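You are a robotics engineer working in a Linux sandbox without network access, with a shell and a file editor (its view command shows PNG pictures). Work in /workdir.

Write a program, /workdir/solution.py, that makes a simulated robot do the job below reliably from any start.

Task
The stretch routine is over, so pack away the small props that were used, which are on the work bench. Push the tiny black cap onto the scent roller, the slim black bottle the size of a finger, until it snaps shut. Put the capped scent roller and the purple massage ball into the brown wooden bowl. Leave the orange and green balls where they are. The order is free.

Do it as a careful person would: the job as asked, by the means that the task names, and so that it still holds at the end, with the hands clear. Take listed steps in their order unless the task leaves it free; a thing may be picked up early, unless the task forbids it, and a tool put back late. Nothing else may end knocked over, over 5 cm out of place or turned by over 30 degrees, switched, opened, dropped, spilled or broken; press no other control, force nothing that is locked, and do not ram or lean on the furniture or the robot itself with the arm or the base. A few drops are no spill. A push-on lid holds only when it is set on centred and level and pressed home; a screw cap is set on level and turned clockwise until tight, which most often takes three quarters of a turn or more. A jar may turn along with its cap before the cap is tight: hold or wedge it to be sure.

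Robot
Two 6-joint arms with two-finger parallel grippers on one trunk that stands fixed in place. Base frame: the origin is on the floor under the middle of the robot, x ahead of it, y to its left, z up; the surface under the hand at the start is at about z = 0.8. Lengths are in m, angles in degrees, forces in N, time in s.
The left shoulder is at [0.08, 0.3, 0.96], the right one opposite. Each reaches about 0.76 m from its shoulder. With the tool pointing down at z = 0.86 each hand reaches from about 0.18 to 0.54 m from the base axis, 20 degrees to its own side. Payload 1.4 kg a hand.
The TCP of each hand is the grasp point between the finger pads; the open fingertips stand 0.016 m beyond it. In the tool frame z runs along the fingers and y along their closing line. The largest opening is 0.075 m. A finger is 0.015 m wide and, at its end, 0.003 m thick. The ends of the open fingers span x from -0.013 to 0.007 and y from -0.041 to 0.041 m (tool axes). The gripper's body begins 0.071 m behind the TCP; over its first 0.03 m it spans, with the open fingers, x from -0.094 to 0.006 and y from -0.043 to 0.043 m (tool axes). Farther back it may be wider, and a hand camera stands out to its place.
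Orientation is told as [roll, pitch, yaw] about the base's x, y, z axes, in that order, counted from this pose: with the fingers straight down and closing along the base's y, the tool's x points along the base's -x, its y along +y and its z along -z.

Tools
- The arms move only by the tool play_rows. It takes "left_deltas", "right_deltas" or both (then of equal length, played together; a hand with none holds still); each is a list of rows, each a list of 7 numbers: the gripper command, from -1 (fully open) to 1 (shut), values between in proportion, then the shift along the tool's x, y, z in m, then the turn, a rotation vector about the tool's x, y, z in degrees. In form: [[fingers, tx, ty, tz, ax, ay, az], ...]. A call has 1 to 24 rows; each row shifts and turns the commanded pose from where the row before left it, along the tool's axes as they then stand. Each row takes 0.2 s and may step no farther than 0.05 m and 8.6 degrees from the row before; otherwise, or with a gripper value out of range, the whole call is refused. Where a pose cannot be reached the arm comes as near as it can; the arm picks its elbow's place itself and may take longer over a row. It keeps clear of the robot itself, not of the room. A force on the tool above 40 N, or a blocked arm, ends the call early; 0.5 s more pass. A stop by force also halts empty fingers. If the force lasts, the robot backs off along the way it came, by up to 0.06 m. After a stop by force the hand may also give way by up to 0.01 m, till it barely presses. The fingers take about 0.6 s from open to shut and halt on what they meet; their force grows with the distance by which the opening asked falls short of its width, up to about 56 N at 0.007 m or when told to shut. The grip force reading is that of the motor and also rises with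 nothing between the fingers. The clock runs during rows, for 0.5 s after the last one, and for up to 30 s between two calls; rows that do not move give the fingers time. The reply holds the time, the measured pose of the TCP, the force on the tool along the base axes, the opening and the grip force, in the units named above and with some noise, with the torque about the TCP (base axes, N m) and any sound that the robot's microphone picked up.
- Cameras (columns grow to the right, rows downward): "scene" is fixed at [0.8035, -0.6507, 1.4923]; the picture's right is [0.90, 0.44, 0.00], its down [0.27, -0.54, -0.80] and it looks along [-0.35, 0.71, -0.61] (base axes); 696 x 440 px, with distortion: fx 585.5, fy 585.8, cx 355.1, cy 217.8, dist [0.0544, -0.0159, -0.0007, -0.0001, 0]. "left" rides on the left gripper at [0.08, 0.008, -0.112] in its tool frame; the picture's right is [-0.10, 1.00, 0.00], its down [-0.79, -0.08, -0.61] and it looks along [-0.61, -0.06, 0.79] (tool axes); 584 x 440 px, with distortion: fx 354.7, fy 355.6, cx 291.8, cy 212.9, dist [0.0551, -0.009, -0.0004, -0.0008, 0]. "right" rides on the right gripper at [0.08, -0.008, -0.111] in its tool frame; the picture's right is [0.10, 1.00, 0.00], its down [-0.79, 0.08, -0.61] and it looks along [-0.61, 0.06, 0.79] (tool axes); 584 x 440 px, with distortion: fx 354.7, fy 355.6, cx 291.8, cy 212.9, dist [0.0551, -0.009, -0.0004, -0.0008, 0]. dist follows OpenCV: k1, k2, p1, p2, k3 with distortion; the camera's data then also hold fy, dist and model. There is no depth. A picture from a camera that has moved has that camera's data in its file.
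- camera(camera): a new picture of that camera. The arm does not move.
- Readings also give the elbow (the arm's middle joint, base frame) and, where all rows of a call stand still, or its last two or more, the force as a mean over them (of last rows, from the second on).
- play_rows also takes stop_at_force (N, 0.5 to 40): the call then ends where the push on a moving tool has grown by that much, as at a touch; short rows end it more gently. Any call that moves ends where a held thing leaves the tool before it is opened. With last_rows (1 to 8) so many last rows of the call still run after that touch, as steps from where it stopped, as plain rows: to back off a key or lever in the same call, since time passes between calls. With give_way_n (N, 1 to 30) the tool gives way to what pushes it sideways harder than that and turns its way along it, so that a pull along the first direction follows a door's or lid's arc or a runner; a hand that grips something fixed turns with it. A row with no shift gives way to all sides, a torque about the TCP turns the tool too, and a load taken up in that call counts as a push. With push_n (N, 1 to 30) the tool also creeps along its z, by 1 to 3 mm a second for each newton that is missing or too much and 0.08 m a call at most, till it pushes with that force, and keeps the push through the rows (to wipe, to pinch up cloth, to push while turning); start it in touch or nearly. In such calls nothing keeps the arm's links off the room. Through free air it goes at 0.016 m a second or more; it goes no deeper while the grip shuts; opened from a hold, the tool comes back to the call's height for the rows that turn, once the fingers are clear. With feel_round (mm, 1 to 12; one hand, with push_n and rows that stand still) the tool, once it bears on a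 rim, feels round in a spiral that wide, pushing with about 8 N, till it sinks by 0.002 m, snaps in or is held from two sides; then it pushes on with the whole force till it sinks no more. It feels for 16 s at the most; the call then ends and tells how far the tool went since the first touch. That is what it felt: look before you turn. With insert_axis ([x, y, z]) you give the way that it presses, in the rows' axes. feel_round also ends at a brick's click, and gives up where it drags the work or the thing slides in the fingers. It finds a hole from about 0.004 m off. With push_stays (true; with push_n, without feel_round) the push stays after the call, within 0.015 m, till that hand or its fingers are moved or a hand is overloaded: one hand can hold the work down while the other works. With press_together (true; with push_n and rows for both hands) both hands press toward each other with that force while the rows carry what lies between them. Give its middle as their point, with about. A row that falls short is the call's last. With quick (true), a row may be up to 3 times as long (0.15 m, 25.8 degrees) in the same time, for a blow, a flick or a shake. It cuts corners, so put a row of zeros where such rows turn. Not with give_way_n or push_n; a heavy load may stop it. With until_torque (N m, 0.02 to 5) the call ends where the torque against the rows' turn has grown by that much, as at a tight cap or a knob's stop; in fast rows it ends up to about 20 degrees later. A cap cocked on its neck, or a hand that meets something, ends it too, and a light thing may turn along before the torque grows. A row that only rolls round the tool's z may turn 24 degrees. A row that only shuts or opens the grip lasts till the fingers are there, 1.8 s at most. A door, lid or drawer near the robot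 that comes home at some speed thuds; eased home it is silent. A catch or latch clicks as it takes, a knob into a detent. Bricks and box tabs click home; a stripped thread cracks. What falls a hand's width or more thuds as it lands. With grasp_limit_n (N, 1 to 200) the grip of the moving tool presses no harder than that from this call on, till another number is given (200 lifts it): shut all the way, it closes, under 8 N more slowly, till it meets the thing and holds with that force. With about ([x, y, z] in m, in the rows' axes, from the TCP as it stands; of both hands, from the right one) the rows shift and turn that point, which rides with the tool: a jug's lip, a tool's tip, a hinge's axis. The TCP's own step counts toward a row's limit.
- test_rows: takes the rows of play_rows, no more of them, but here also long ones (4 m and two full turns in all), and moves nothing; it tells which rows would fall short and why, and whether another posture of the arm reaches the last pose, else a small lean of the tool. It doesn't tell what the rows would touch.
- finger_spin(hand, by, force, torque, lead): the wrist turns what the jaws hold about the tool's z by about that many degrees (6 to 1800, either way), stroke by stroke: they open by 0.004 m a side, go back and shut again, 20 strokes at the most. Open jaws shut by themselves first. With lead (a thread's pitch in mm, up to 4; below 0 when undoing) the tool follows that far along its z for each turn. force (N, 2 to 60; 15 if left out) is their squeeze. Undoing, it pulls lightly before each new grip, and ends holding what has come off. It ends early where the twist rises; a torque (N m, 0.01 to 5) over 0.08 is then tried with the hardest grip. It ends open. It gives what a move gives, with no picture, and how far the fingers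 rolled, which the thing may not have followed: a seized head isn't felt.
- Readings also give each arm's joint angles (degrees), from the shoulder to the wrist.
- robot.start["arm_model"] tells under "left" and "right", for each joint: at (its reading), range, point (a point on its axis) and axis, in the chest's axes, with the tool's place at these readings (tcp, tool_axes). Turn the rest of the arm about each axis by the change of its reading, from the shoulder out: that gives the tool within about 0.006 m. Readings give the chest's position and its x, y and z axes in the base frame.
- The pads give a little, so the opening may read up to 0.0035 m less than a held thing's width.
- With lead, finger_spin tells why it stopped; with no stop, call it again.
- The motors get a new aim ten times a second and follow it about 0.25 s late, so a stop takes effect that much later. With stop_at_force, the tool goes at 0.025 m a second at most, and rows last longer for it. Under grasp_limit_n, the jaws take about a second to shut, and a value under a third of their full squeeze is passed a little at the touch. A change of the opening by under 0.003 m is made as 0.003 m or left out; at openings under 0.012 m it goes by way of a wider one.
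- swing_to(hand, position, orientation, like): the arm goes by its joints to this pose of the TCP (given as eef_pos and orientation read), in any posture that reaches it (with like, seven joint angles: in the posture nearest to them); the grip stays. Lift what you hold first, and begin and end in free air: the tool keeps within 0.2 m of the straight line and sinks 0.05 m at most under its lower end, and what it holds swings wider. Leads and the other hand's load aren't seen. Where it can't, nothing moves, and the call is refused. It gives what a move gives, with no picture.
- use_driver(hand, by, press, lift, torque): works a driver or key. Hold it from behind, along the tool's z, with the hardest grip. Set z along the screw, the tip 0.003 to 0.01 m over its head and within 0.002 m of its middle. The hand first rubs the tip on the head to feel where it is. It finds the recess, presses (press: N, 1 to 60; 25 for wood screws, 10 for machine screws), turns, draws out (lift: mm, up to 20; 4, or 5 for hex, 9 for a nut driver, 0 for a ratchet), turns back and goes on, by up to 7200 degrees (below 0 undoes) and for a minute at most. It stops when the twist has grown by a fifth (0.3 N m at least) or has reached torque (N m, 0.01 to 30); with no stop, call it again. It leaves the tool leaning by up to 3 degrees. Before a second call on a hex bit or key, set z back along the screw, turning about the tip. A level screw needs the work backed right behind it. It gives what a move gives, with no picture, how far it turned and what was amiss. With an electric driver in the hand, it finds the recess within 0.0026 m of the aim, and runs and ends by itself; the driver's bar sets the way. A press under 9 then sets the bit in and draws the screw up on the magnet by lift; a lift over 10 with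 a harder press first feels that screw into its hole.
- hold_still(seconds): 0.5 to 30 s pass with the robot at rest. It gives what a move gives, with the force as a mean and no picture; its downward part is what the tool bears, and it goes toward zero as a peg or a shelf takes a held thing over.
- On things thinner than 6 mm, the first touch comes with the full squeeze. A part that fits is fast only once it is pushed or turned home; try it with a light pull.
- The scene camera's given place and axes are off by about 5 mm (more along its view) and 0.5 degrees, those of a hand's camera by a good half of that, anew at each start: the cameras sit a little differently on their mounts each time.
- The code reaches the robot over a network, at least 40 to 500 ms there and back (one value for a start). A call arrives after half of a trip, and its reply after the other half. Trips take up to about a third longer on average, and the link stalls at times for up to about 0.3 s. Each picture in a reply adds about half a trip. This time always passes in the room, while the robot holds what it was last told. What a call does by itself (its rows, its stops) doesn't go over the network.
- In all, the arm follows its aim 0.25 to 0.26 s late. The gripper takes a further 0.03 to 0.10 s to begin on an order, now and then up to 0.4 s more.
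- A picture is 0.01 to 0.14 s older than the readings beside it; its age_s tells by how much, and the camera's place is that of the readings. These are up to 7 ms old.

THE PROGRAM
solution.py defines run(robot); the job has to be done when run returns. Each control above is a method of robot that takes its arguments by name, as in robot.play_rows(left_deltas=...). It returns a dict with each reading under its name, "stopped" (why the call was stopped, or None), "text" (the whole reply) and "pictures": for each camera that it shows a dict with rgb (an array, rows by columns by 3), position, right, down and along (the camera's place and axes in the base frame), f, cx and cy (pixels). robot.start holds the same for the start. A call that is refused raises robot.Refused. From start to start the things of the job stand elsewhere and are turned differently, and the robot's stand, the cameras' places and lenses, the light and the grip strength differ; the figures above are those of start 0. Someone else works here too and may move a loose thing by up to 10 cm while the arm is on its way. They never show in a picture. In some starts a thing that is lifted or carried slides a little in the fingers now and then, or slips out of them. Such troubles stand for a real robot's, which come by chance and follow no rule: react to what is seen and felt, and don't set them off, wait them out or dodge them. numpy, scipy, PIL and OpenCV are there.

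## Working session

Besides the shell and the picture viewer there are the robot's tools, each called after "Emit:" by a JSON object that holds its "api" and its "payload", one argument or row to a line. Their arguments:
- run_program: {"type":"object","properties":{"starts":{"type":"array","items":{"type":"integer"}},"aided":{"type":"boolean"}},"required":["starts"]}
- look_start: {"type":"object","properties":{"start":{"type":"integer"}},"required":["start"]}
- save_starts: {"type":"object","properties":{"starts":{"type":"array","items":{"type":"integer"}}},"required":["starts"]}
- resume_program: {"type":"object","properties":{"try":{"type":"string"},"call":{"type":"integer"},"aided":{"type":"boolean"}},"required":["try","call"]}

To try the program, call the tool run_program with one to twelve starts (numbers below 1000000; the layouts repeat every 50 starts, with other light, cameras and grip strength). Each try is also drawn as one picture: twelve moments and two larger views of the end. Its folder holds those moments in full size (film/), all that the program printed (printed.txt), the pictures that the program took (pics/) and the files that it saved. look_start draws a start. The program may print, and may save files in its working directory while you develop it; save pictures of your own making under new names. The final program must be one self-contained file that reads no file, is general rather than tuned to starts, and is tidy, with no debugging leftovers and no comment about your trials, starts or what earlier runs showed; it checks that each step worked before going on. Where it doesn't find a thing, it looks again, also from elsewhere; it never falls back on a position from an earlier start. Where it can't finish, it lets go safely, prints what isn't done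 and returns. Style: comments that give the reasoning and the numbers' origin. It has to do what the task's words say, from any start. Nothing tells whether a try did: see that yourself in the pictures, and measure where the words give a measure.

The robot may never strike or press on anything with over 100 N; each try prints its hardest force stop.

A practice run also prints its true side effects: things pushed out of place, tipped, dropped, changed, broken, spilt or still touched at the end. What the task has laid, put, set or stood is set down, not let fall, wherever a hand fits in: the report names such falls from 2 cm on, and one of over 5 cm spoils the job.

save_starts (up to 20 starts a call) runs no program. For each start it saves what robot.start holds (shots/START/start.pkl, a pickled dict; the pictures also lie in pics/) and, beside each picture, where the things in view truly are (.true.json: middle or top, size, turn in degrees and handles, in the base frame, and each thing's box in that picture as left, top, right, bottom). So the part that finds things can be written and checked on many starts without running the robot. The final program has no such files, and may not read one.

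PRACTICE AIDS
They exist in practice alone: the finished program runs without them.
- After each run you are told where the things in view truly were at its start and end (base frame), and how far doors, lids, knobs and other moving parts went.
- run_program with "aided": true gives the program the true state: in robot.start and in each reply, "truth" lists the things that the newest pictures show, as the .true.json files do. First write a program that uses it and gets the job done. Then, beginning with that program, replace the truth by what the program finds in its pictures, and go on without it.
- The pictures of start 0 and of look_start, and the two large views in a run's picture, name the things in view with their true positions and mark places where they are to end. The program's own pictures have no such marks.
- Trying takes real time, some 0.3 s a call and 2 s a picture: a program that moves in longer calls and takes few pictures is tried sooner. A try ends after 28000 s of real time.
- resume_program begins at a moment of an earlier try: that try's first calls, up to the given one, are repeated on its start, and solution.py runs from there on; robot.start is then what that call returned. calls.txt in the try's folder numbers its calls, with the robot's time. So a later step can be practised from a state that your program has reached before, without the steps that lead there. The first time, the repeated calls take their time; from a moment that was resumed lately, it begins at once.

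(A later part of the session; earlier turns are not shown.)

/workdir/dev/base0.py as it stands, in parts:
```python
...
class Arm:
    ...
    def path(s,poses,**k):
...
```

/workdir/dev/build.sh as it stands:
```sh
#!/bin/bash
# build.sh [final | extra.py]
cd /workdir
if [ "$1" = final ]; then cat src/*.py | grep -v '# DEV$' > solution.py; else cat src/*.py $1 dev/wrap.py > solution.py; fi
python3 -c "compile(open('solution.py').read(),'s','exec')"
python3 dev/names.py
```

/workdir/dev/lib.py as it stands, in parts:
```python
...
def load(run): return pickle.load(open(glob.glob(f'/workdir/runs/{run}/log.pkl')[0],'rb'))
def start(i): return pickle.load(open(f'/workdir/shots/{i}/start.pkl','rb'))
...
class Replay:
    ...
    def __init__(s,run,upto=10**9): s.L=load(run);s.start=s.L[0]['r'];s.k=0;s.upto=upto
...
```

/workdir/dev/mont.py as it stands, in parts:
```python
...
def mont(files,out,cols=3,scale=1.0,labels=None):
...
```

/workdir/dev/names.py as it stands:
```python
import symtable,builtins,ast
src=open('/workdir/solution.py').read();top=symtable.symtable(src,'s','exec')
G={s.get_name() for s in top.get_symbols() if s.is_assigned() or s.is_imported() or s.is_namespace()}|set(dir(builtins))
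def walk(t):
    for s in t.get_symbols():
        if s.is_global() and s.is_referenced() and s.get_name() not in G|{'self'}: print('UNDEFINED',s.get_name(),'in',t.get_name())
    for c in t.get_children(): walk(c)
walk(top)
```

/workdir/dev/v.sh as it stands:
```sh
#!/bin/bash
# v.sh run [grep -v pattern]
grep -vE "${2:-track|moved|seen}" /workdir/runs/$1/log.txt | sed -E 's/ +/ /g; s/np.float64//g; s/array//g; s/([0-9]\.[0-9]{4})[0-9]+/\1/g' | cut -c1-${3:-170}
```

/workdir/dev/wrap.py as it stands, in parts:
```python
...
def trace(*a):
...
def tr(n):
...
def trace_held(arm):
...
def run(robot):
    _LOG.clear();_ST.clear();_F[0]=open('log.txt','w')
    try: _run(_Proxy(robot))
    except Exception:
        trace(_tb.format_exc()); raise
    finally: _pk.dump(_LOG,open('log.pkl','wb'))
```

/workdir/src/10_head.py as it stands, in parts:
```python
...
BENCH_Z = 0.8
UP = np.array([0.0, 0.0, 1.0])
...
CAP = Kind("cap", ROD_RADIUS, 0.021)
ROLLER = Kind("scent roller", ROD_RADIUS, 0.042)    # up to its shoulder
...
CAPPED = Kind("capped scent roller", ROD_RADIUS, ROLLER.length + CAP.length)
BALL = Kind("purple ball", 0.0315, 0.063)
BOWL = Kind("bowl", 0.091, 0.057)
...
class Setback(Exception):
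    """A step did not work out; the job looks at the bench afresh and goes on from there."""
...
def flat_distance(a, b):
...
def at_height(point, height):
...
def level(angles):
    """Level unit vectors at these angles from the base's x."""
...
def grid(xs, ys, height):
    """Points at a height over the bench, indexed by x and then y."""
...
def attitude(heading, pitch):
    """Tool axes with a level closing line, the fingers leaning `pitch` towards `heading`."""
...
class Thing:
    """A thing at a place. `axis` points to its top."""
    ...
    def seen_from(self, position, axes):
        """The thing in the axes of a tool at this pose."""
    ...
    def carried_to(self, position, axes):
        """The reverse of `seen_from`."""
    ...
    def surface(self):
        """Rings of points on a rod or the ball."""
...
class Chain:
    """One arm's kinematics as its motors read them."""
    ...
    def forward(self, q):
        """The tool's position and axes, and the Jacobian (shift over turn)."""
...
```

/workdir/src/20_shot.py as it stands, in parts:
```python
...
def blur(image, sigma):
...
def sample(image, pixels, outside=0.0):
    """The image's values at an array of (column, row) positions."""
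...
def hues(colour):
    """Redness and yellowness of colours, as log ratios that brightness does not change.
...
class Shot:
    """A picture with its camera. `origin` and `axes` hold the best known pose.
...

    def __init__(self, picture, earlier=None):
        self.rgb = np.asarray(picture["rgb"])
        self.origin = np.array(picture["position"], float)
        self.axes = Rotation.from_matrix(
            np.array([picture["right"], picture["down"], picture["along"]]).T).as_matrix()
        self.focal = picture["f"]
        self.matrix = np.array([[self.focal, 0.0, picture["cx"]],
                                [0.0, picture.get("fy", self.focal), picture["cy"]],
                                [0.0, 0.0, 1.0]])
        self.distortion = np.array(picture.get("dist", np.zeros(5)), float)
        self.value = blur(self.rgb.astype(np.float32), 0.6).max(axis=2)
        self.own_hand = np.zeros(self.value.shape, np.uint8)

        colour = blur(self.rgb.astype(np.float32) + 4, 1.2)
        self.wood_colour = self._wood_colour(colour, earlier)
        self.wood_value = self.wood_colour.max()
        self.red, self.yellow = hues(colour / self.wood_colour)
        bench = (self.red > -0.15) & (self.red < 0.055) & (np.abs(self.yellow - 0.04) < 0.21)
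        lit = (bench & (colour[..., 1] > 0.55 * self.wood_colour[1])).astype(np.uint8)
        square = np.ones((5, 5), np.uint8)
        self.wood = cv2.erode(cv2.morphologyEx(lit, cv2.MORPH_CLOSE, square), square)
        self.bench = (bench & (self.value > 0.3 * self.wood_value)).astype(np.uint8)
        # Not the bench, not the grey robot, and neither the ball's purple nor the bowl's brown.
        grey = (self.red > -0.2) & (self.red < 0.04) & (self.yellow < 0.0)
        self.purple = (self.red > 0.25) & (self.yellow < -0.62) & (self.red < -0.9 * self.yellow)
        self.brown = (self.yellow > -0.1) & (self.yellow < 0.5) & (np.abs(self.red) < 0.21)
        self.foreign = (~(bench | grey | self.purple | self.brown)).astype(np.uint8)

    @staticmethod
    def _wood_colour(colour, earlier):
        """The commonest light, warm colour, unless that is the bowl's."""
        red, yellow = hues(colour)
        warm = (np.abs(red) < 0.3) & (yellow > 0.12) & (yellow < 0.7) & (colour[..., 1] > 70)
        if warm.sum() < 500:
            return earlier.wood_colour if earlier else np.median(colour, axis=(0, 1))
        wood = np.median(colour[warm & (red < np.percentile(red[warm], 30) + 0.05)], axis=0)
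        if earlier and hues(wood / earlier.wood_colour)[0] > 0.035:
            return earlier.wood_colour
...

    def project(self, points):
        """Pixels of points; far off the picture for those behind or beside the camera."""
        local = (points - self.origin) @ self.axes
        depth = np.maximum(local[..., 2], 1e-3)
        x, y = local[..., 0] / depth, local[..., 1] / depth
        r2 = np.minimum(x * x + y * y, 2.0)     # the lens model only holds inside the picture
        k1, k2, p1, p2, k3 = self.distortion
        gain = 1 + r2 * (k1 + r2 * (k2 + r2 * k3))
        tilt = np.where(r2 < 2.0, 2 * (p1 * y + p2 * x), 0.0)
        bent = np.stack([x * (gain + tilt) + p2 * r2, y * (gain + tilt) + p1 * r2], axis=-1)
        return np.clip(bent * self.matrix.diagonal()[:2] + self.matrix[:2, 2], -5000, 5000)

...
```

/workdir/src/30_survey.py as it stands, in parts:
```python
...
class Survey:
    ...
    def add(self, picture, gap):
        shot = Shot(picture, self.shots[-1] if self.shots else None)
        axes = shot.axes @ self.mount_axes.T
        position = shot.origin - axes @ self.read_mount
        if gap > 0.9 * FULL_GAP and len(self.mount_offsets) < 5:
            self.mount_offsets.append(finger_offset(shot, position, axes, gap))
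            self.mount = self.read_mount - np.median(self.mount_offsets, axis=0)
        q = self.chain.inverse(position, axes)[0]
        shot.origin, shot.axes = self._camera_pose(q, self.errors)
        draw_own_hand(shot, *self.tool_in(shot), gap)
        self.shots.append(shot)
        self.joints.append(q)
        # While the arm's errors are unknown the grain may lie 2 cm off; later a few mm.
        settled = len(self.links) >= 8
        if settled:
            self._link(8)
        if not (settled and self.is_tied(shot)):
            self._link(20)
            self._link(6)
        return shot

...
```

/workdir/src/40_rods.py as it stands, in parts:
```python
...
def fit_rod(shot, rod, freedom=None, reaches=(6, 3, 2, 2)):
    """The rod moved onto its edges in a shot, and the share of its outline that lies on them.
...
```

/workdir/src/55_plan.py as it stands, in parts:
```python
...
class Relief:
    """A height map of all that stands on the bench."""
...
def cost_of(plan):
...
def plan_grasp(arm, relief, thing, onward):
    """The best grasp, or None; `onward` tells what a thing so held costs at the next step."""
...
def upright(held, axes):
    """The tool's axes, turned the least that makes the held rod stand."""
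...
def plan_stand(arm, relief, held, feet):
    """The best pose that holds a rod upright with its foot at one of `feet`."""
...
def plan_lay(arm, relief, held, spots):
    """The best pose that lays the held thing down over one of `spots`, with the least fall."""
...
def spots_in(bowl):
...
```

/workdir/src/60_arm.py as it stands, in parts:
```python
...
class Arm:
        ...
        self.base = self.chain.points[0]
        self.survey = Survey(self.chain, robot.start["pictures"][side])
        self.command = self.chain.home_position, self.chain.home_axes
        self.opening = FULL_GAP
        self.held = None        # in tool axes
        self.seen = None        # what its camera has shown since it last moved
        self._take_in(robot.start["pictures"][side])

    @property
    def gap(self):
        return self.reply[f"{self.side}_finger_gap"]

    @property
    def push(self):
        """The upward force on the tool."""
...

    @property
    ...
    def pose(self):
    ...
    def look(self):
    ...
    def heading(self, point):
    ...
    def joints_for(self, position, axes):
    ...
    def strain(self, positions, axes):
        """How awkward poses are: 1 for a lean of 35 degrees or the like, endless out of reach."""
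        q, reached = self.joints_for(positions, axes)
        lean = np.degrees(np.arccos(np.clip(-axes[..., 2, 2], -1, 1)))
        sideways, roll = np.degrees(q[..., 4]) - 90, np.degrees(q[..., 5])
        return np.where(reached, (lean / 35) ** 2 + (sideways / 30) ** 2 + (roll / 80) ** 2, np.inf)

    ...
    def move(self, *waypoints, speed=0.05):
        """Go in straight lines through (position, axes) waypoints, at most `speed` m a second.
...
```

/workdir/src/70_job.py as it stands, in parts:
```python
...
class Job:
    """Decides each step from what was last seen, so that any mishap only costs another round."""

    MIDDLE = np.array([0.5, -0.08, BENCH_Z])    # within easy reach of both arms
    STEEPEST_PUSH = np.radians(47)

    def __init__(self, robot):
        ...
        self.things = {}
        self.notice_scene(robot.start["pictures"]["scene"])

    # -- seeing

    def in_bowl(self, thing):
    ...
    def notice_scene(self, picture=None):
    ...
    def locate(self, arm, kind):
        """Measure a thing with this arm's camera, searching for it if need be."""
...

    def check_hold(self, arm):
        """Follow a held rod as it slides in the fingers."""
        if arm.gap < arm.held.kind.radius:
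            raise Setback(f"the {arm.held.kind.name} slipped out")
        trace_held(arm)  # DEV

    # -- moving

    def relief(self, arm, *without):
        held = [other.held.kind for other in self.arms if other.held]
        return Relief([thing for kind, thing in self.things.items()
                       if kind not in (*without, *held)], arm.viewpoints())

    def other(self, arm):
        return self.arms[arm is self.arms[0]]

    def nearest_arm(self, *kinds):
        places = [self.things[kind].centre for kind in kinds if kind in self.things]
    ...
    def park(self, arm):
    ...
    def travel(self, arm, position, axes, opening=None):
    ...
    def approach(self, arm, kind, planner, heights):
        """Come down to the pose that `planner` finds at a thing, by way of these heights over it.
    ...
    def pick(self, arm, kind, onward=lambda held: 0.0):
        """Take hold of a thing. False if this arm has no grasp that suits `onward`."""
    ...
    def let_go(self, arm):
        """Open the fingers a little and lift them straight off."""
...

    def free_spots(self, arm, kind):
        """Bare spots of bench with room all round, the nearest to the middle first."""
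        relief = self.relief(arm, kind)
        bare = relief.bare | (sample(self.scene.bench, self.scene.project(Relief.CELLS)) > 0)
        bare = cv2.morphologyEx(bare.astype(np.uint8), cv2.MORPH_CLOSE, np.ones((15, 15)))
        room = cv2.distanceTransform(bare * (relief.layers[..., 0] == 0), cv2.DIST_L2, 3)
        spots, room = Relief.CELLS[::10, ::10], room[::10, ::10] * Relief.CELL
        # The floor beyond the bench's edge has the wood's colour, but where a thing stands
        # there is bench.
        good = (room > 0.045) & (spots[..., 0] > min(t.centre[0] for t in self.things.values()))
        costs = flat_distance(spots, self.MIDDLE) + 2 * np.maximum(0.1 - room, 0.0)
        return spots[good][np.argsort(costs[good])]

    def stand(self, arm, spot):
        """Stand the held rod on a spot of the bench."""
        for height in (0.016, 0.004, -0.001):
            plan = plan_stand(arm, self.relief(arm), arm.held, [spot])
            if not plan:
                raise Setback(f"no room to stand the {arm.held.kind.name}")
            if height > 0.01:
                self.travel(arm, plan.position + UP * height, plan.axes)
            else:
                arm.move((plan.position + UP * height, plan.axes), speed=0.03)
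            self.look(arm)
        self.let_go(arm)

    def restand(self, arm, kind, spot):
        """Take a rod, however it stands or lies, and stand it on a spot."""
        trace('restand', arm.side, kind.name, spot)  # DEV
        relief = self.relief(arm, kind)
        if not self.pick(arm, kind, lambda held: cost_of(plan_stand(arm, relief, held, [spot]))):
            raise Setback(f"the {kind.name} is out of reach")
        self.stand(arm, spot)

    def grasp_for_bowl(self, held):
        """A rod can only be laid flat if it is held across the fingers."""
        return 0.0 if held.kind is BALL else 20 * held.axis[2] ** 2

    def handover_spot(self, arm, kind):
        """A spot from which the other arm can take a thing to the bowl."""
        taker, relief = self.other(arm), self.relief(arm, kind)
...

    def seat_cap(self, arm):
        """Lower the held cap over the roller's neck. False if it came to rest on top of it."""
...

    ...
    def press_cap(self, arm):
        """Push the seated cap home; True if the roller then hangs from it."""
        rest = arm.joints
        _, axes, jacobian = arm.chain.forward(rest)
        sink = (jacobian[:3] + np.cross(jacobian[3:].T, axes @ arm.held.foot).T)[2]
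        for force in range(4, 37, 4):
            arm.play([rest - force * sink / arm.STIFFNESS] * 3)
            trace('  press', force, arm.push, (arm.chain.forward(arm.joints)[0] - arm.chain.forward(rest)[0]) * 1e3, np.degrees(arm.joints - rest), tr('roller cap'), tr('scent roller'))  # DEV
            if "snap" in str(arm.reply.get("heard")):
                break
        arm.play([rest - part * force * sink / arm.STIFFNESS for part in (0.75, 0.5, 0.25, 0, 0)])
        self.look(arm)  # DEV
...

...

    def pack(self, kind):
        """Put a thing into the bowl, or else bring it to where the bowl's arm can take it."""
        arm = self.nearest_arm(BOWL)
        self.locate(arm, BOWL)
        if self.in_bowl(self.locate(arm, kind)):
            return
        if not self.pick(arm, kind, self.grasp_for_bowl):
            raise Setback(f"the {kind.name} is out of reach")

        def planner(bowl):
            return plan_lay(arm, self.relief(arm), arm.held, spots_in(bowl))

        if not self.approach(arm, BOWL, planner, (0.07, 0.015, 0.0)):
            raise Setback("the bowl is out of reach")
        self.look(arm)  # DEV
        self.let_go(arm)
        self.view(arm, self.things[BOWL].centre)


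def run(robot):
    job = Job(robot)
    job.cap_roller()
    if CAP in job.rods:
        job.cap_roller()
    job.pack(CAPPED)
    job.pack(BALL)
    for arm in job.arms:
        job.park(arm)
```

```bash
cd /workdir && dev/v.sh 011_start11 "track|seen" 200 | grep -A22 lifted | cut -c1-150; python3 -c "
import sys;sys.path.insert(0,'dev')
from lib import *
L=load('011_start11')
for k in range(38,56):
    c=L[k];t=[(x['centre'],x.get('tilt')) for x in c['r'].get('truth') or [] if x['name']=='scent roller']
    print(k,c['name'],{a:(len(b) if isinstance(b,list) else b) for a,b in c['k'].items()},c['r'].get('clock'),c['r'].get('right_contact_force'),t)
"
```

```text
[38 50s] lifted 0.9677 0.7205 ('er cap', [0.422, -0.17, 0.864], 0, [0.853, 0.875]) ('roller', [0.422, -0.17, 0.835], 0, [0.811, 0.859])
[38 50s] handover [ 8.98 inf inf 8.8 9.43 9.83 inf 10.47 8.83 inf 8.98 inf inf 10.16 9.63 9.47 9.57 inf inf 10.03] [ 0.49 -0.15 0.8 ]
[39 53s] moved [-0.1 -0.1 -0.6] q [18. 44. 68. 75. 89. 4.] F -1.1
[40 57s] moved [ 5.2 0.8 -4.5] q [ 22. 62. 35. 87. 90. -52.] F -0.3
[41 57s] HELD true-est [ -1.8 -2.1 -10. ] tilt 1 1 z [0.808, 0.856] gap 0.0126 tied True
[42 62s] moved [ 0. -0.3 -2.2] q [ 23. 59. 44. 83. 90. -66.] F 0.0
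[43 62s] HELD true-est [-1.4 -2.2 -9.8] tilt 0 0 z [0.8, 0.848] gap 0.0126 tied True
[50 98s] moved [0. 1.4 3.6] q [14. 61. 39. 86. 89. 60.] F -0.5
[51 98s] HELD true-est [-0. -4.3 -9.6] tilt 0 0 z [0.8, 0.848] gap 0.0126 tied True
[51 98s] HELD true-est [-0. -4.3 -9.6] tilt 0 0 z [0.8, 0.848] gap 0.0126 tied True
[53 102s] moved [33.6 9.6 7.4] q [14. 63. 26. 88. 89. 60.] F 1.54
[53 102s] locate left bowl
[54 106s] moved [-4.7 1.9 -6.1] q [-27. 17. 94. 75. 90. 4.] F -3.0
[55 109s] moved [ 0.7 0.2 -0.5] q [19. 16. 95. 69. 89. -0.] F 0.7
[56 109s] locate left capped scent roller
[57 113s] moved [ 0. 1.8 -0.5] q [47. 43. 52. 72. 91. 2.] F -4.6
[58 113s] approach left capped scent roller None
[58 113s] Traceback (most recent call last):
 File "solution.py", line 1536, in run
 try: _run(_Proxy(robot))
 ~~~~^^^^^^^^^^^^^^^
 File "solution.py", line 1497, in run
 job.pack(CAPPED)
38 camera {'camera': 'right'} None None [([0.422, -0.17, 0.835], 0)]
39 play_rows {'right_deltas': 5} 53.0 [-2.3, 0.0, -1.1] [([0.421, -0.17, 0.838], 0)]
40 play_rows {'right_deltas': 17} 57.0 [1.4, 1.1, -0.3] [([0.489, -0.154, 0.832], 1)]
41 camera {'camera': 'right'} None None [([0.489, -0.154, 0.832], 1)]
42 play_rows {'right_deltas': 21} 62.3 [1.9, 1.7, 0.0] [([0.491, -0.151, 0.824], 0)]
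43 camera {'camera': 'right'} None None [([0.491, -0.151, 0.824], 0)]
44 play_rows {'right_deltas': 24} 68.2 [-7.0, -3.7, -0.5] [([0.488, -0.151, 0.825], 0)]
45 play_rows {'right_deltas': 24} 73.8 [-8.7, -3.1, -0.2] [([0.502, -0.145, 0.825], 7)]
46 play_rows {'right_deltas': 24} 79.2 [-3.4, -0.8, 2.1] [([0.496, -0.149, 0.825], 7)]
47 play_rows {'right_deltas': 24} 84.6 [-2.3, -0.5, 3.0] [([0.494, -0.15, 0.825], 6)]
48 play_rows {'right_deltas': 24} 90.0 [-1.1, -0.3, 1.1] [([0.498, -0.148, 0.824], 5)]
49 play_rows {'right_deltas': 24} 95.3 [-8.5, -2.6, -1.4] [([0.487, -0.15, 0.824], 0)]
50 play_rows {'right_deltas': 8} 97.5 [-1.5, 0.6, 0.2] [([0.487, -0.15, 0.824], 0)]
51 camera {'camera': 'right'} None None [([0.487, -0.15, 0.824], 0)]
52 play_rows {'right_deltas': 2} 99.1 [-1.8, 0.1, -0.6] [([0.487, -0.15, 0.824], 0)]
53 play_rows {'right_deltas': 10} 101.7 [5.1, 1.8, 1.2] [([0.51, -0.139, 0.807], 90)]
54 play_rows {'right_deltas': 18} 106.0 [-1.0, 2.4, -3.0] [([0.51, -0.139, 0.807], 90)]
55 play_rows {'left_deltas': 13} 109.2 [-1.9, 1.9, -2.4] [([0.51, -0.139, 0.807], 90)]
```

```bash
cd /workdir && for s in 23 2; do dev/v.sh 011_start$s "track|moved" 130 | grep -A16 -m1 "approach left bowl" | grep -v HELD; done; python3 -c "
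import sys;sys.path.insert(0,'dev')
from lib import *
ims=[]
for s in (23,2):
    L=load('011_start%d'%s)
    P=[c['r']['pictures']['left']['rgb'] for c in L[1:] if c['k'].get('camera')=='left']
    ims+=P[-2:]
mont(ims,'/tmp/m.png',2,1)
c=Chain(L[0]['r']['arm_model']['right'],L[0]['r']['chest position']);print(np.degrees([c.low,c.high]),np.degrees(c.straight_elbow))
"
```

```text
[127 216s] approach left bowl (([549.79, 288.57, 845.17]), (2.9177))
[130 224s] seen
[130 224s] locate left bowl
[132 229s] seen bowl[464. 458.] e[-122. 337.];
[132 229s] lay fall 0.0107 2.8023
[132 229s] approach left bowl (([471.79, 457.7 , 846.58]), (2.8023))
[134 234s] seen
[134 234s] locate left bowl
[136 239s] seen
[137 239s] seen bowl[588. 118.] e[ 2. -3.]; purple[474. -44.] e[-6. -5.];
[140 246s] seen purple[483. -47.] e[ 3. -8.];
[141 246s] seen bowl[588. 118.] e[ 2. -3.]; purple[474. -45.] e[-6. -6.];
[63 116s] approach left bowl (([575.79, 439.3 , 841. ]), (3.8900))
[67 127s] seen
[67 127s] locate left bowl
[69 133s] seen bowl[536. 406.] e[-156. 133.];
[69 133s] lay fall 0.0106 3.3488
[69 133s] approach left bowl (([524.82, 412.96, 841. ]), (3.3488))
[72 141s] seen
[72 141s] locate left bowl
[74 146s] seen bowl[513. 383.] e[-179. 110.];
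[74 146s] lay fall 0.0106 3.0197
[74 146s] approach left bowl (([516.13, 384.48, 841. ]), (3.0197))
[76 151s] seen
[[-148.  -88.    2.  -88.    2. -118.]
 [ 173.  118.  175.   88.  178.  118.]] 13.762742192845401
```

View /tmp/m.png

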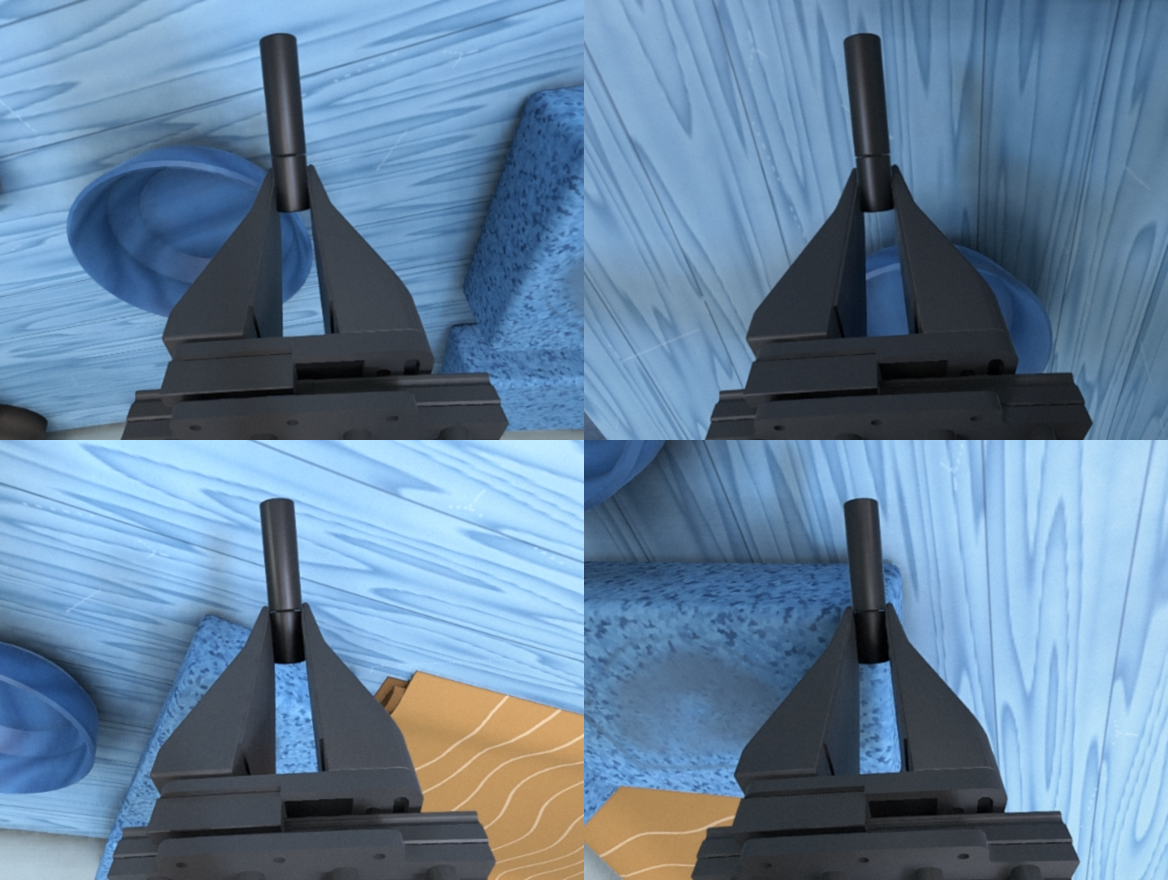

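```bash
cd /workdir && cat dev/mont.py; cat > dev/t11.py <<'E'
import sys;sys.path.insert(0,'dev')
from lib import *
ims=[]
for s,ks in ((23,(-2,)),(2,(-2,-5))):
    L=load('011_start%d'%s)
    P=[L[0]['r']['pictures']['left']]+[c['r']['pictures']['left'] for c in L[1:] if c['k'].get('camera')=='left']
    S=[]
    for p in P: S.append(Shot(p,S[-1] if S else None))
    print([tuple(np.round(hues(x.wood_colour),2).tolist()) for x in S][:30])
    for k in ks:
        x=S[k]
        g=np.log(x.rgb.astype(np.float32).mean(axis=2)+4)
        sp=blur(np.abs(blur(g,1.0)-blur(g,2.5)),5)
        cm=lambda a,lo,hi:cv2.applyColorMap(np.clip((a-lo)/(hi-lo)*255,0,255).astype(np.uint8),cv2.COLORMAP_JET)
        ims+=[x.rgb[...,::-1],cm(x.red,-.05,.2),cm(x.yellow,-.1,.5),cm(sp,0,.04)]
mont(ims,'/tmp/m.png',4,.6)
E
python3 dev/t11.py
```

```text
import cv2, numpy as np, sys
def mont(files,out,cols=3,scale=1.0,labels=None):
    ims=[]
    for k,f in enumerate(files):
        im=cv2.imread(f) if isinstance(f,str) else f.copy()
        if scale!=1: im=cv2.resize(im,None,fx=scale,fy=scale,interpolation=cv2.INTER_AREA if scale<1 else cv2.INTER_CUBIC)
        lab=labels[k] if labels else (f if isinstance(f,str) else '')
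        cv2.putText(im,str(lab),(3,14),0,0.45,(0,0,0),3);cv2.putText(im,str(lab),(3,14),0,0.45,(0,255,255),1)
        ims.append(im)
    h=max(i.shape[0] for i in ims);w=max(i.shape[1] for i in ims)
    rows=(len(ims)+cols-1)//cols
    M=np.zeros((rows*h,cols*w,3),np.uint8)
    for k,im in enumerate(ims):
        M[k//cols*h:k//cols*h+im.shape[0],k%cols*w:k%cols*w+im.shape[1]]=im
    cv2.imwrite(out,M)
if __name__=='__main__':
    mont(sys.argv[4:],sys.argv[1],int(sys.argv[2]),float(sys.argv[3]))
[(0.10000000149011612, 0.28999999165534973), (0.09000000357627869, 0.30000001192092896), (0.07999999821186066, 0.28999999165534973), (-0.009999999776482582, 0.15000000596046448), (-0.0, 0.17000000178813934), (-0.009999999776482582, 0.15000000596046448), (-0.009999999776482582, 0.1599999964237213), (-0.009999999776482582, 0.1599999964237213), (-0.009999999776482582, 0.1599999964237213), (-0.009999999776482582, 0.1599999964237213), (-0.009999999776482582, 0.1599999964237213), (-0.009999999776482582, 0.1599999964237213), (-0.009999999776482582, 0.1599999964237213), (-0.009999999776482582, 0.1599999964237213), (-0.009999999776482582, 0.1599999964237213), (-0.009999999776482582, 0.1599999964237213), (-0.009999999776482582, 0.1599999964237213), (-0.009999999776482582, 0.1599999964237213), (-0.009999999776482582, 0.1599999964237213), (-0.009999999776482582, 0.1599999964237213), (-0.009999999776482582, 0.1599999964237213), (-0.009999999776482582, 0.1599999964237213), (-0.009999999776482582, 0.1599999964237213), (-0.009999999776482582, 0.1599999964237213), (-0.009999999776482582, 0.1599999964237213), (-0.009999999776482582, 0.1599999964237213), (-0.009999999776482582, 0.1599999964237213)]
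[(0.10000000149011612, 0.2800000011920929), (0.09000000357627869, 0.28999999165534973), (0.09000000357627869, 0.28999999165534973), (0.0, 0.12999999523162842), (0.0, 0.12999999523162842), (0.0, 0.12999999523162842), (0.0, 0.12999999523162842), (0.0, 0.12999999523162842), (0.0, 0.12999999523162842), (0.0, 0.12999999523162842), (0.0, 0.12999999523162842), (0.0, 0.12999999523162842), (0.0, 0.12999999523162842), (0.0, 0.12999999523162842), (0.0, 0.12999999523162842), (0.0, 0.12999999523162842), (0.0, 0.12999999523162842), (0.0, 0.12999999523162842), (0.0, 0.12999999523162842), (0.0, 0.12999999523162842), (0.0, 0.12999999523162842), (0.0, 0.12999999523162842)]
```

View /tmp/m.png

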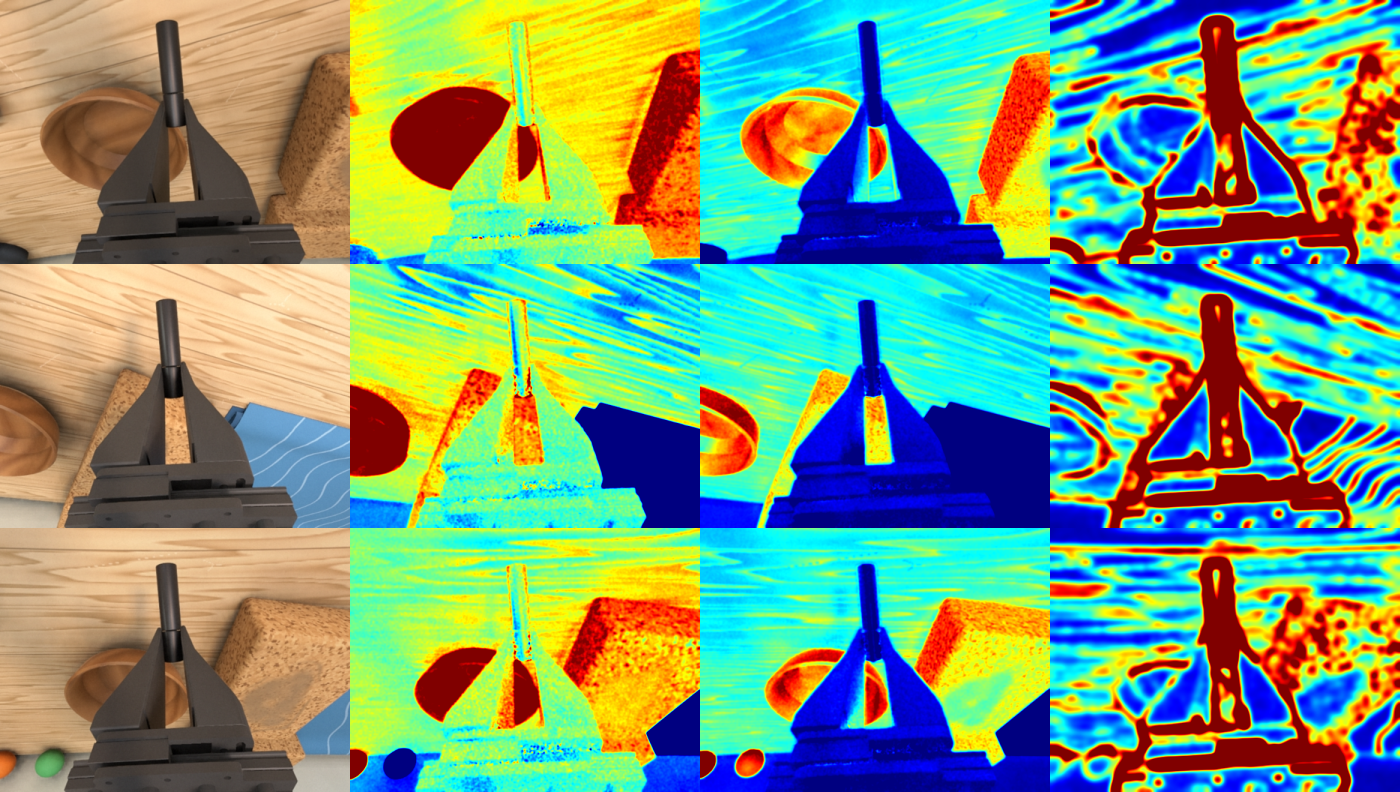

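```bash
cd /workdir && python3 - <<'E'
import re
p='src/20_shot.py';s=open(p).read()
a=s.index('    @staticmethod\n    def _wood_colour');b=s.index('    def project(self')
s=s[:a]+'''    def _wood_colour(self, colour, first):
        """The bench's colour. A camera's cast stays as its first shot has it; brightness varies."""
        if first:
            red, yellow = hues(colour / first.wood_colour)
            wood = (np.abs(red) < 0.03) & (np.abs(yellow) < 0.08) & (colour[..., 1] > 70)
            return np.median(colour[wood], axis=0) if wood.sum() > 500 else first.wood_colour
        middle = grid(np.arange(0.4, 0.8, 0.004), np.arange(-0.4, 0.4, 0.004), 0.0)
        colour = sample(colour, self.project(middle), outside=(1, 1, 1))
        red, yellow = hues(colour)
        warm = (np.abs(red) < 0.3) & (yellow > 0.12) & (yellow < 0.7) & (colour[..., 1] > 70)
        # The bowl and the cork blocks are warm too, but redder.
        return np.median(colour[warm & (red < np.percentile(red[warm], 30) + 0.05)], axis=0)

'''+s[b:]
s=s.replace('def __init__(self, picture, earlier=None):','def __init__(self, picture, first=None):').replace('self._wood_colour(colour, earlier)','self._wood_colour(colour, first)')
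open(p,'w').write(s)
p='src/30_survey.py';s=open(p).read()
s=s.replace('Shot(picture, self.shots[-1] if self.shots else None)','Shot(picture, self.shots[0] if self.shots else None)')
open(p,'w').write(s)
E
cat > dev/t12.py <<'E'
import sys;sys.path.insert(0,'dev')
from lib import *
ims=[];H=[]
for i in range(40):
    st=start(i)
    S=[Shot(st['pictures'][c]) for c in ('scene','left','right')]
    H.append([hues(x.wood_colour) for x in S])
    x=S[1]
    cm=lambda a,lo,hi:cv2.applyColorMap(np.clip((a-lo)/(hi-lo)*255,0,255).astype(np.uint8),cv2.COLORMAP_JET)
    ims+=[cm(x.red,-.1,.2)]
H=np.array(H);print(H.min(0),H.max(0))
mont(ims,'/tmp/m.png',8,.3,list(range(40)))
E
python3 dev/t12.py
```

```text
[[ 0.03  0.18]
 [-0.02  0.21]
 [ 0.03  0.21]] [[0.2  0.4 ]
 [0.11 0.36]
 [0.14 0.35]]
```

View /tmp/m.png

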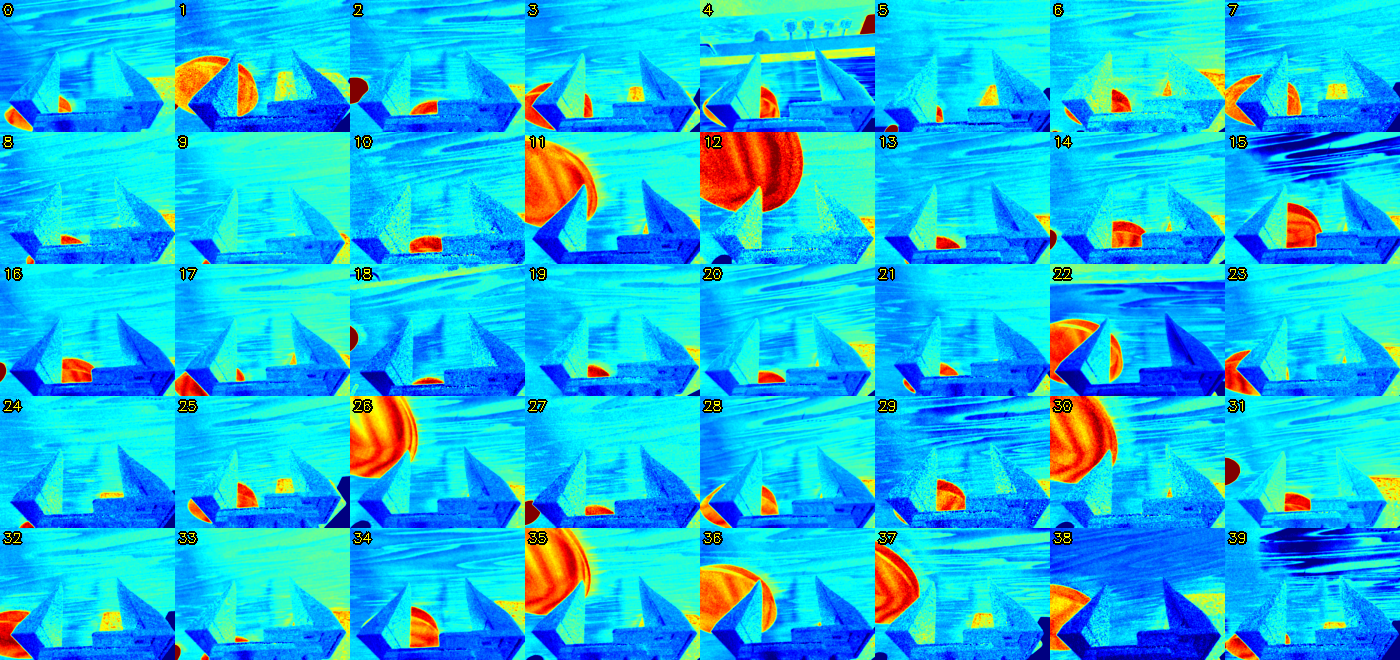

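```bash
cd /workdir && python3 - <<'E'
p='src/20_shot.py';s=open(p).read()
a=s.index('        middle = grid(np.arange(0.4');b=s.index('        red, yellow = hues(colour)\n')
s=s[:a]+'''        middle = self.project(grid(np.linspace(0.42, 0.7, 9), np.linspace(-0.4, 0.4, 17), 0.0))
        hull = cv2.convexHull(middle.reshape(-1, 2).astype(np.int32))
        colour = colour[cv2.fillConvexPoly(np.zeros_like(self.own_hand), hull, 1) > 0]
'''+s[b:]
open(p,'w').write(s)
E
cat > dev/t12.py <<'E'
import sys;sys.path.insert(0,'dev')
from lib import *
ims=[];H=[]
for i in range(40):
    st=start(i)
    S=[Shot(st['pictures'][c]) for c in ('scene','left','right')]
    H.append([hues(x.wood_colour) for x in S])
    x=S[0]
    if i in (4,18,22,0,9,12,39,5):
        G=x.project(grid(np.arange(.95,.15,-.004),np.arange(.3,-.55,-.005),0))
        cm=lambda a,lo,hi:cv2.applyColorMap(np.clip((a-lo)/(hi-lo)*255,0,255).astype(np.uint8),cv2.COLORMAP_JET)
        a=sample(x.rgb,G)[...,::-1].copy()
        for xx in (.3,.4,.5): a[int((.95-xx)/.004),::3]=0
        ims+=[a,cm(sample(x.red,G),-.15,.15)]
H=np.array(H);print(H.min(0),H.max(0),H[38])
mont(ims,'/tmp/m.png',8,1,np.repeat([0,4,5,9,12,18,22,39],2).tolist())
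E
python3 dev/t12.py
```

```text
[[ 0.03  0.17]
 [-0.02  0.2 ]
 [ 0.04  0.21]] [[0.21 0.39]
 [0.11 0.35]
 [0.14 0.36]] [[0.11 0.27]
 [0.09 0.28]
 [0.13 0.33]]
```

View /tmp/m.png

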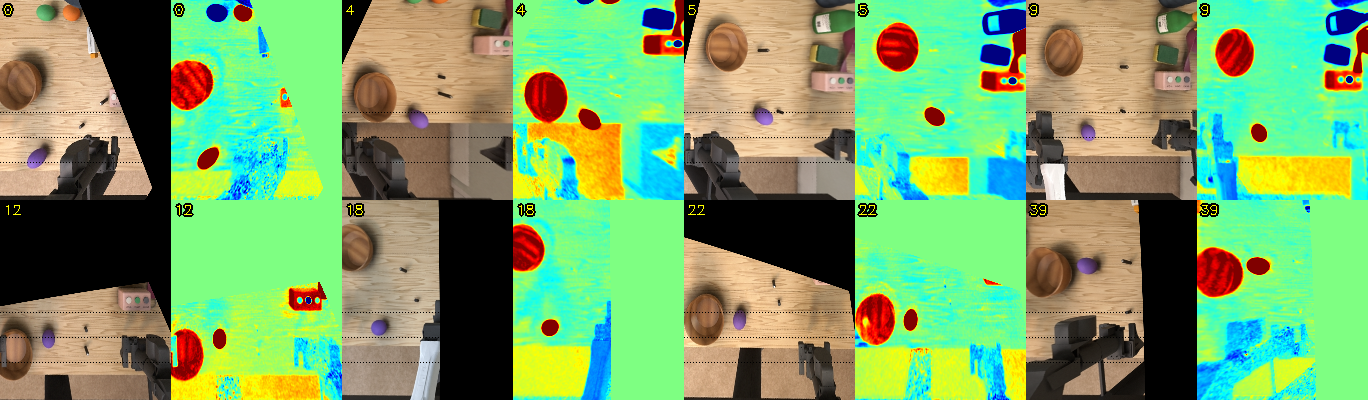

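```bash
cd /workdir && python3 - <<'E'
p='src/60_arm.py';s=open(p).read()
s=s.replace('''        q, reached = self.joints_for(positions, axes)
        lean''','''        q, reached = self.joints_for(positions, axes)
        reached &= self.joints_for(positions + 0.05 * UP, axes)[1]      # the way there and back
        lean''')
open(p,'w').write(s)

p='src/70_job.py';s=open(p).read()
s=s.replace('''    MIDDLE = np.array([0.5, -0.08, BENCH_Z])    # within easy reach of both arms
    STEEPEST_PUSH = np.radians(47)
''','''    MIDDLE = np.array([0.46, -0.09, BENCH_Z])   # within easy reach of both arms
''')
a=s.index('    def check_hold');b=s.index('    # -- moving')
s=s[:a]+'''    def check_hold(self, arm):
        """Follow a held rod as it slides or swivels between the fingers."""
        if not arm.holds:
            raise Setback(f"the {arm.held.kind.name} slipped out")
        if arm.held.kind is not BALL:
            position, axes = arm.pose
            rod = arm.held.carried_to(position, axes)
            freedom = np.zeros((3, 6))
            freedom[:2, :3], freedom[2, 3:] = 0.002 * axes.T[::2], 0.1 * axes[:, 1]
            unmoved = fit_rod(arm.shot, rod, 0.01 * freedom)[1]
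            rod, moved = fit_rod(arm.shot, rod, freedom, (16, 10, 6, 3, 2, 2))
            trace('  hold', round(unmoved, 2), round(moved, 2), (rod.seen_from(position, axes).centre - arm.held.centre) * 1e3, rod.seen_from(position, axes).axis - arm.held.axis)  # DEV
            if moved > unmoved + 0.12:
                arm.held = rod.seen_from(position, axes)
        trace_held(arm)  # DEV

'''+s[b:]
a=s.index('    def free_spots');b=s.index('    def seat_cap')
s=s[:a]+'''    def free_spots(self, arm, kind):
        """Bare spots of bench, the best first: near the middle, roomy and in easy reach."""
        relief = self.relief(arm, kind)
        bare = relief.bare | (sample(self.scene.bench, self.scene.project(Relief.CELLS)) > 0)
        bare = cv2.morphologyEx(bare.astype(np.uint8), cv2.MORPH_CLOSE, np.ones((15, 15)))
        room = cv2.distanceTransform(bare * (relief.layers[..., 0] == 0), cv2.DIST_L2, 3)
        spots, room = Relief.CELLS[::10, ::10], room[::10, ::10] * Relief.CELL
        good = (room > 0.045) & (spots[..., 0] > self.front)
        costs = (flat_distance(spots, self.MIDDLE) + 2 * np.maximum(0.1 - room, 0.0)
                 + 5 * np.maximum(flat_distance(spots, arm.base) - 0.46, 0.0))
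        if not good.any():
            raise Setback("there is no bare spot on the bench")
        return spots[good][np.argsort(costs[good])]

    def set_down(self, arm, spot):
        """Put the held thing on a spot of the bench, upright if it is a rod that can be stood."""
        relief = self.relief(arm)
        standing = arm.held.kind is not BALL and plan_stand(arm, relief, arm.held, [spot])
        plan = standing or plan_lay(arm, relief, arm.held, [spot])
        if not plan:
            raise Setback(f"there is no room to set the {arm.held.kind.name} down")
        self.travel(arm, plan.position + 0.016 * UP, plan.axes)
        for height in (0.004, -0.001):
            self.look(arm)
            axes = upright(arm.held, plan.axes) if standing else plan.axes
            lowest = (arm.held.surface() @ axes[2]).min()
            arm.move((at_height(arm.pose[0], height - lowest), axes), speed=0.03)
        self.look(arm)  # DEV
        self.let_go(arm)

    def restand(self, arm, kind, spot):
        """Take a rod, however it stands or lies, and stand it on a spot."""
        trace('restand', arm.side, kind.name, spot)  # DEV
        relief = self.relief(arm, kind)
        if not self.pick(arm, kind, lambda held: cost_of(plan_stand(arm, relief, held, [spot]))):
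            raise Setback(f"the {kind.name} is out of reach")
        self.set_down(arm, spot)

    def free_hands(self):
        for arm in self.arms:
            if arm.holds:
                self.set_down(arm, self.free_spots(arm, arm.held.kind)[0])
            elif arm.opening == 0:
                self.let_go(arm)

    def grasp_for_bowl(self, held):
        """A rod can only be laid flat if it is held across the fingers."""
        return 0.0 if held.kind is BALL else 20 * held.axis[2] ** 2

    def handover_spot(self, arm, kind):
        """A spot from which the other arm can take a thing to the bowl."""
        taker, relief = self.other(arm), self.relief(arm, kind)
        spots = self.free_spots(arm, kind)[:40:2]
        costs = [cost_of(plan_grasp(taker, relief, Thing.standing(kind, spot), self.grasp_for_bowl))
                 + 0.1 * rank + (cost_of(plan_stand(arm, relief, arm.held, [spot]))
                                 if arm.held else 0.0)
                 for rank, spot in enumerate(spots)]
        trace('handover', np.array(costs), spots[np.argmin(costs)])  # DEV
        return spots[np.argmin(costs)]

    # -- capping

    def cap_roller(self):
        """Cap the roller, or else take one step that makes that possible."""
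        arm = self.nearest_arm(CAP, ROLLER)
        roller, cap = self.locate(arm, ROLLER), self.locate(arm, CAP)
        relief = self.relief(arm, CAP, ROLLER)

        def push_cost(held):
            # The soft wrist pushes straight only while the cap is right under it, which is
            # at a lean of 10 degrees. At much more it would flick the roller away.
            lean = np.degrees(np.arctan2(-held.axis[0], -held.axis[2]))
            if abs(lean - 10) > 11:
                return np.inf
            # A centimetre of reach is kept in hand for what the next pictures may correct.
            top = self.things[ROLLER].top
            return ((lean - 10) / 10) ** 2 + cost_of(
                plan_stand(arm, relief, held, [top + 0.01 * level(arm.heading(top))]))

        in_hand = Thing(CAP, [0.0, 0.0, 0.012], UP @ attitude(0.0, np.radians(15)))
        if not roller.stands or push_cost(in_hand) > 5:
            self.restand(arm, ROLLER, self.free_spots(arm, ROLLER)[0])
        elif not (cap.stands and self.pick(arm, CAP, push_cost)):
            self.restand(arm, CAP, self.free_spots(arm, CAP)[0])
        elif any(self.seat_cap(arm) and self.press_cap(arm) for _ in range(5)):
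            self.set_down(arm, self.handover_spot(arm, CAPPED))
        else:
            raise Setback("the cap would not go on")

'''+s[b:]
s=s.replace('''        _, axes, jacobian = arm.chain.forward(rest)
''','''        seat, axes, jacobian = arm.chain.forward(rest)
''')
s=s.replace('''            if "snap" in str(arm.reply.get("heard")):
                break
''','''            # A hand that wanders is tipping the roller, which would shoot out under more force.
            if ("snap" in str(arm.reply.get("heard"))
                    or flat_distance(arm.chain.forward(arm.joints)[0], seat) > 0.0045):
                break
''')
s=s.replace('''np.degrees(arm.joints - rest), tr('roller cap'), tr('scent roller'))''','''tr('roller cap')[2:], tr('scent roller')[2:3])''')
a=s.index('    def pack(self')
s=s[:a]+'''    def pack(self, kind):
        """Put a thing into the bowl, or else bring it to where the bowl's arm can take it."""
        arm = self.nearest_arm(BOWL)
        self.locate(arm, BOWL)
        if self.in_bowl(self.locate(arm, kind)):
            return
        if not self.pick(arm, kind, self.grasp_for_bowl):
            raise Setback(f"the {kind.name} is out of reach")

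        def planner(bowl):
            return plan_lay(arm, self.relief(arm), arm.held, spots_in(bowl))

        if not self.approach(arm, BOWL, planner, (0.07, 0.015, 0.0)):
            raise Setback("the bowl is out of reach")
        self.look(arm)  # DEV
        self.let_go(arm)
        self.locate(arm, kind)

    def left_to_do(self):
        return [kind for kind in (*self.rods, BALL)
                if kind is CAP or not (kind in self.things and self.in_bowl(self.things[kind]))]


def run(robot):
    job = Job(robot)
    for _ in range(8):
        try:
            job.free_hands()
            to_do = job.left_to_do()
            trace('ROUND', [kind.name for kind in to_do])  # DEV
            if not to_do:
                break
            if CAP in to_do:
                job.cap_roller()
            else:
                job.pack(to_do[0])
        except (Setback, robot.Refused) as trouble:
            trace('SETBACK', trouble)  # DEV
            print(f"Starting afresh, as {trouble}.")
    for arm in job.arms:
        job.park(arm)
'''
s=s.replace('''        self.notice_scene(robot.start["pictures"]["scene"])
''','''        self.notice_scene(robot.start["pictures"]["scene"])
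        # The rug before the bench has the wood's colour, but where a thing stands there is bench.
        self.front = min([0.5] + [thing.centre[0] for thing in self.things.values()])
''')
open(p,'w').write(s)
p='src/60_arm.py';s=open(p).read()
s=s.replace('''    @property
    def push(self):''','''    @property
    def holds(self):
        return self.held is not None and self.gap > self.held.kind.radius

    @property
    def push(self):''')
open(p,'w').write(s)
p='dev/wrap.py';s=open(p).read()
s=s.replace("trace(_tb.format_exc()); raise","trace(_tb.format_exc()); print('CRASH')")
open(p,'w').write(s)
E
dev/build.sh
```

```text
(no output)
```

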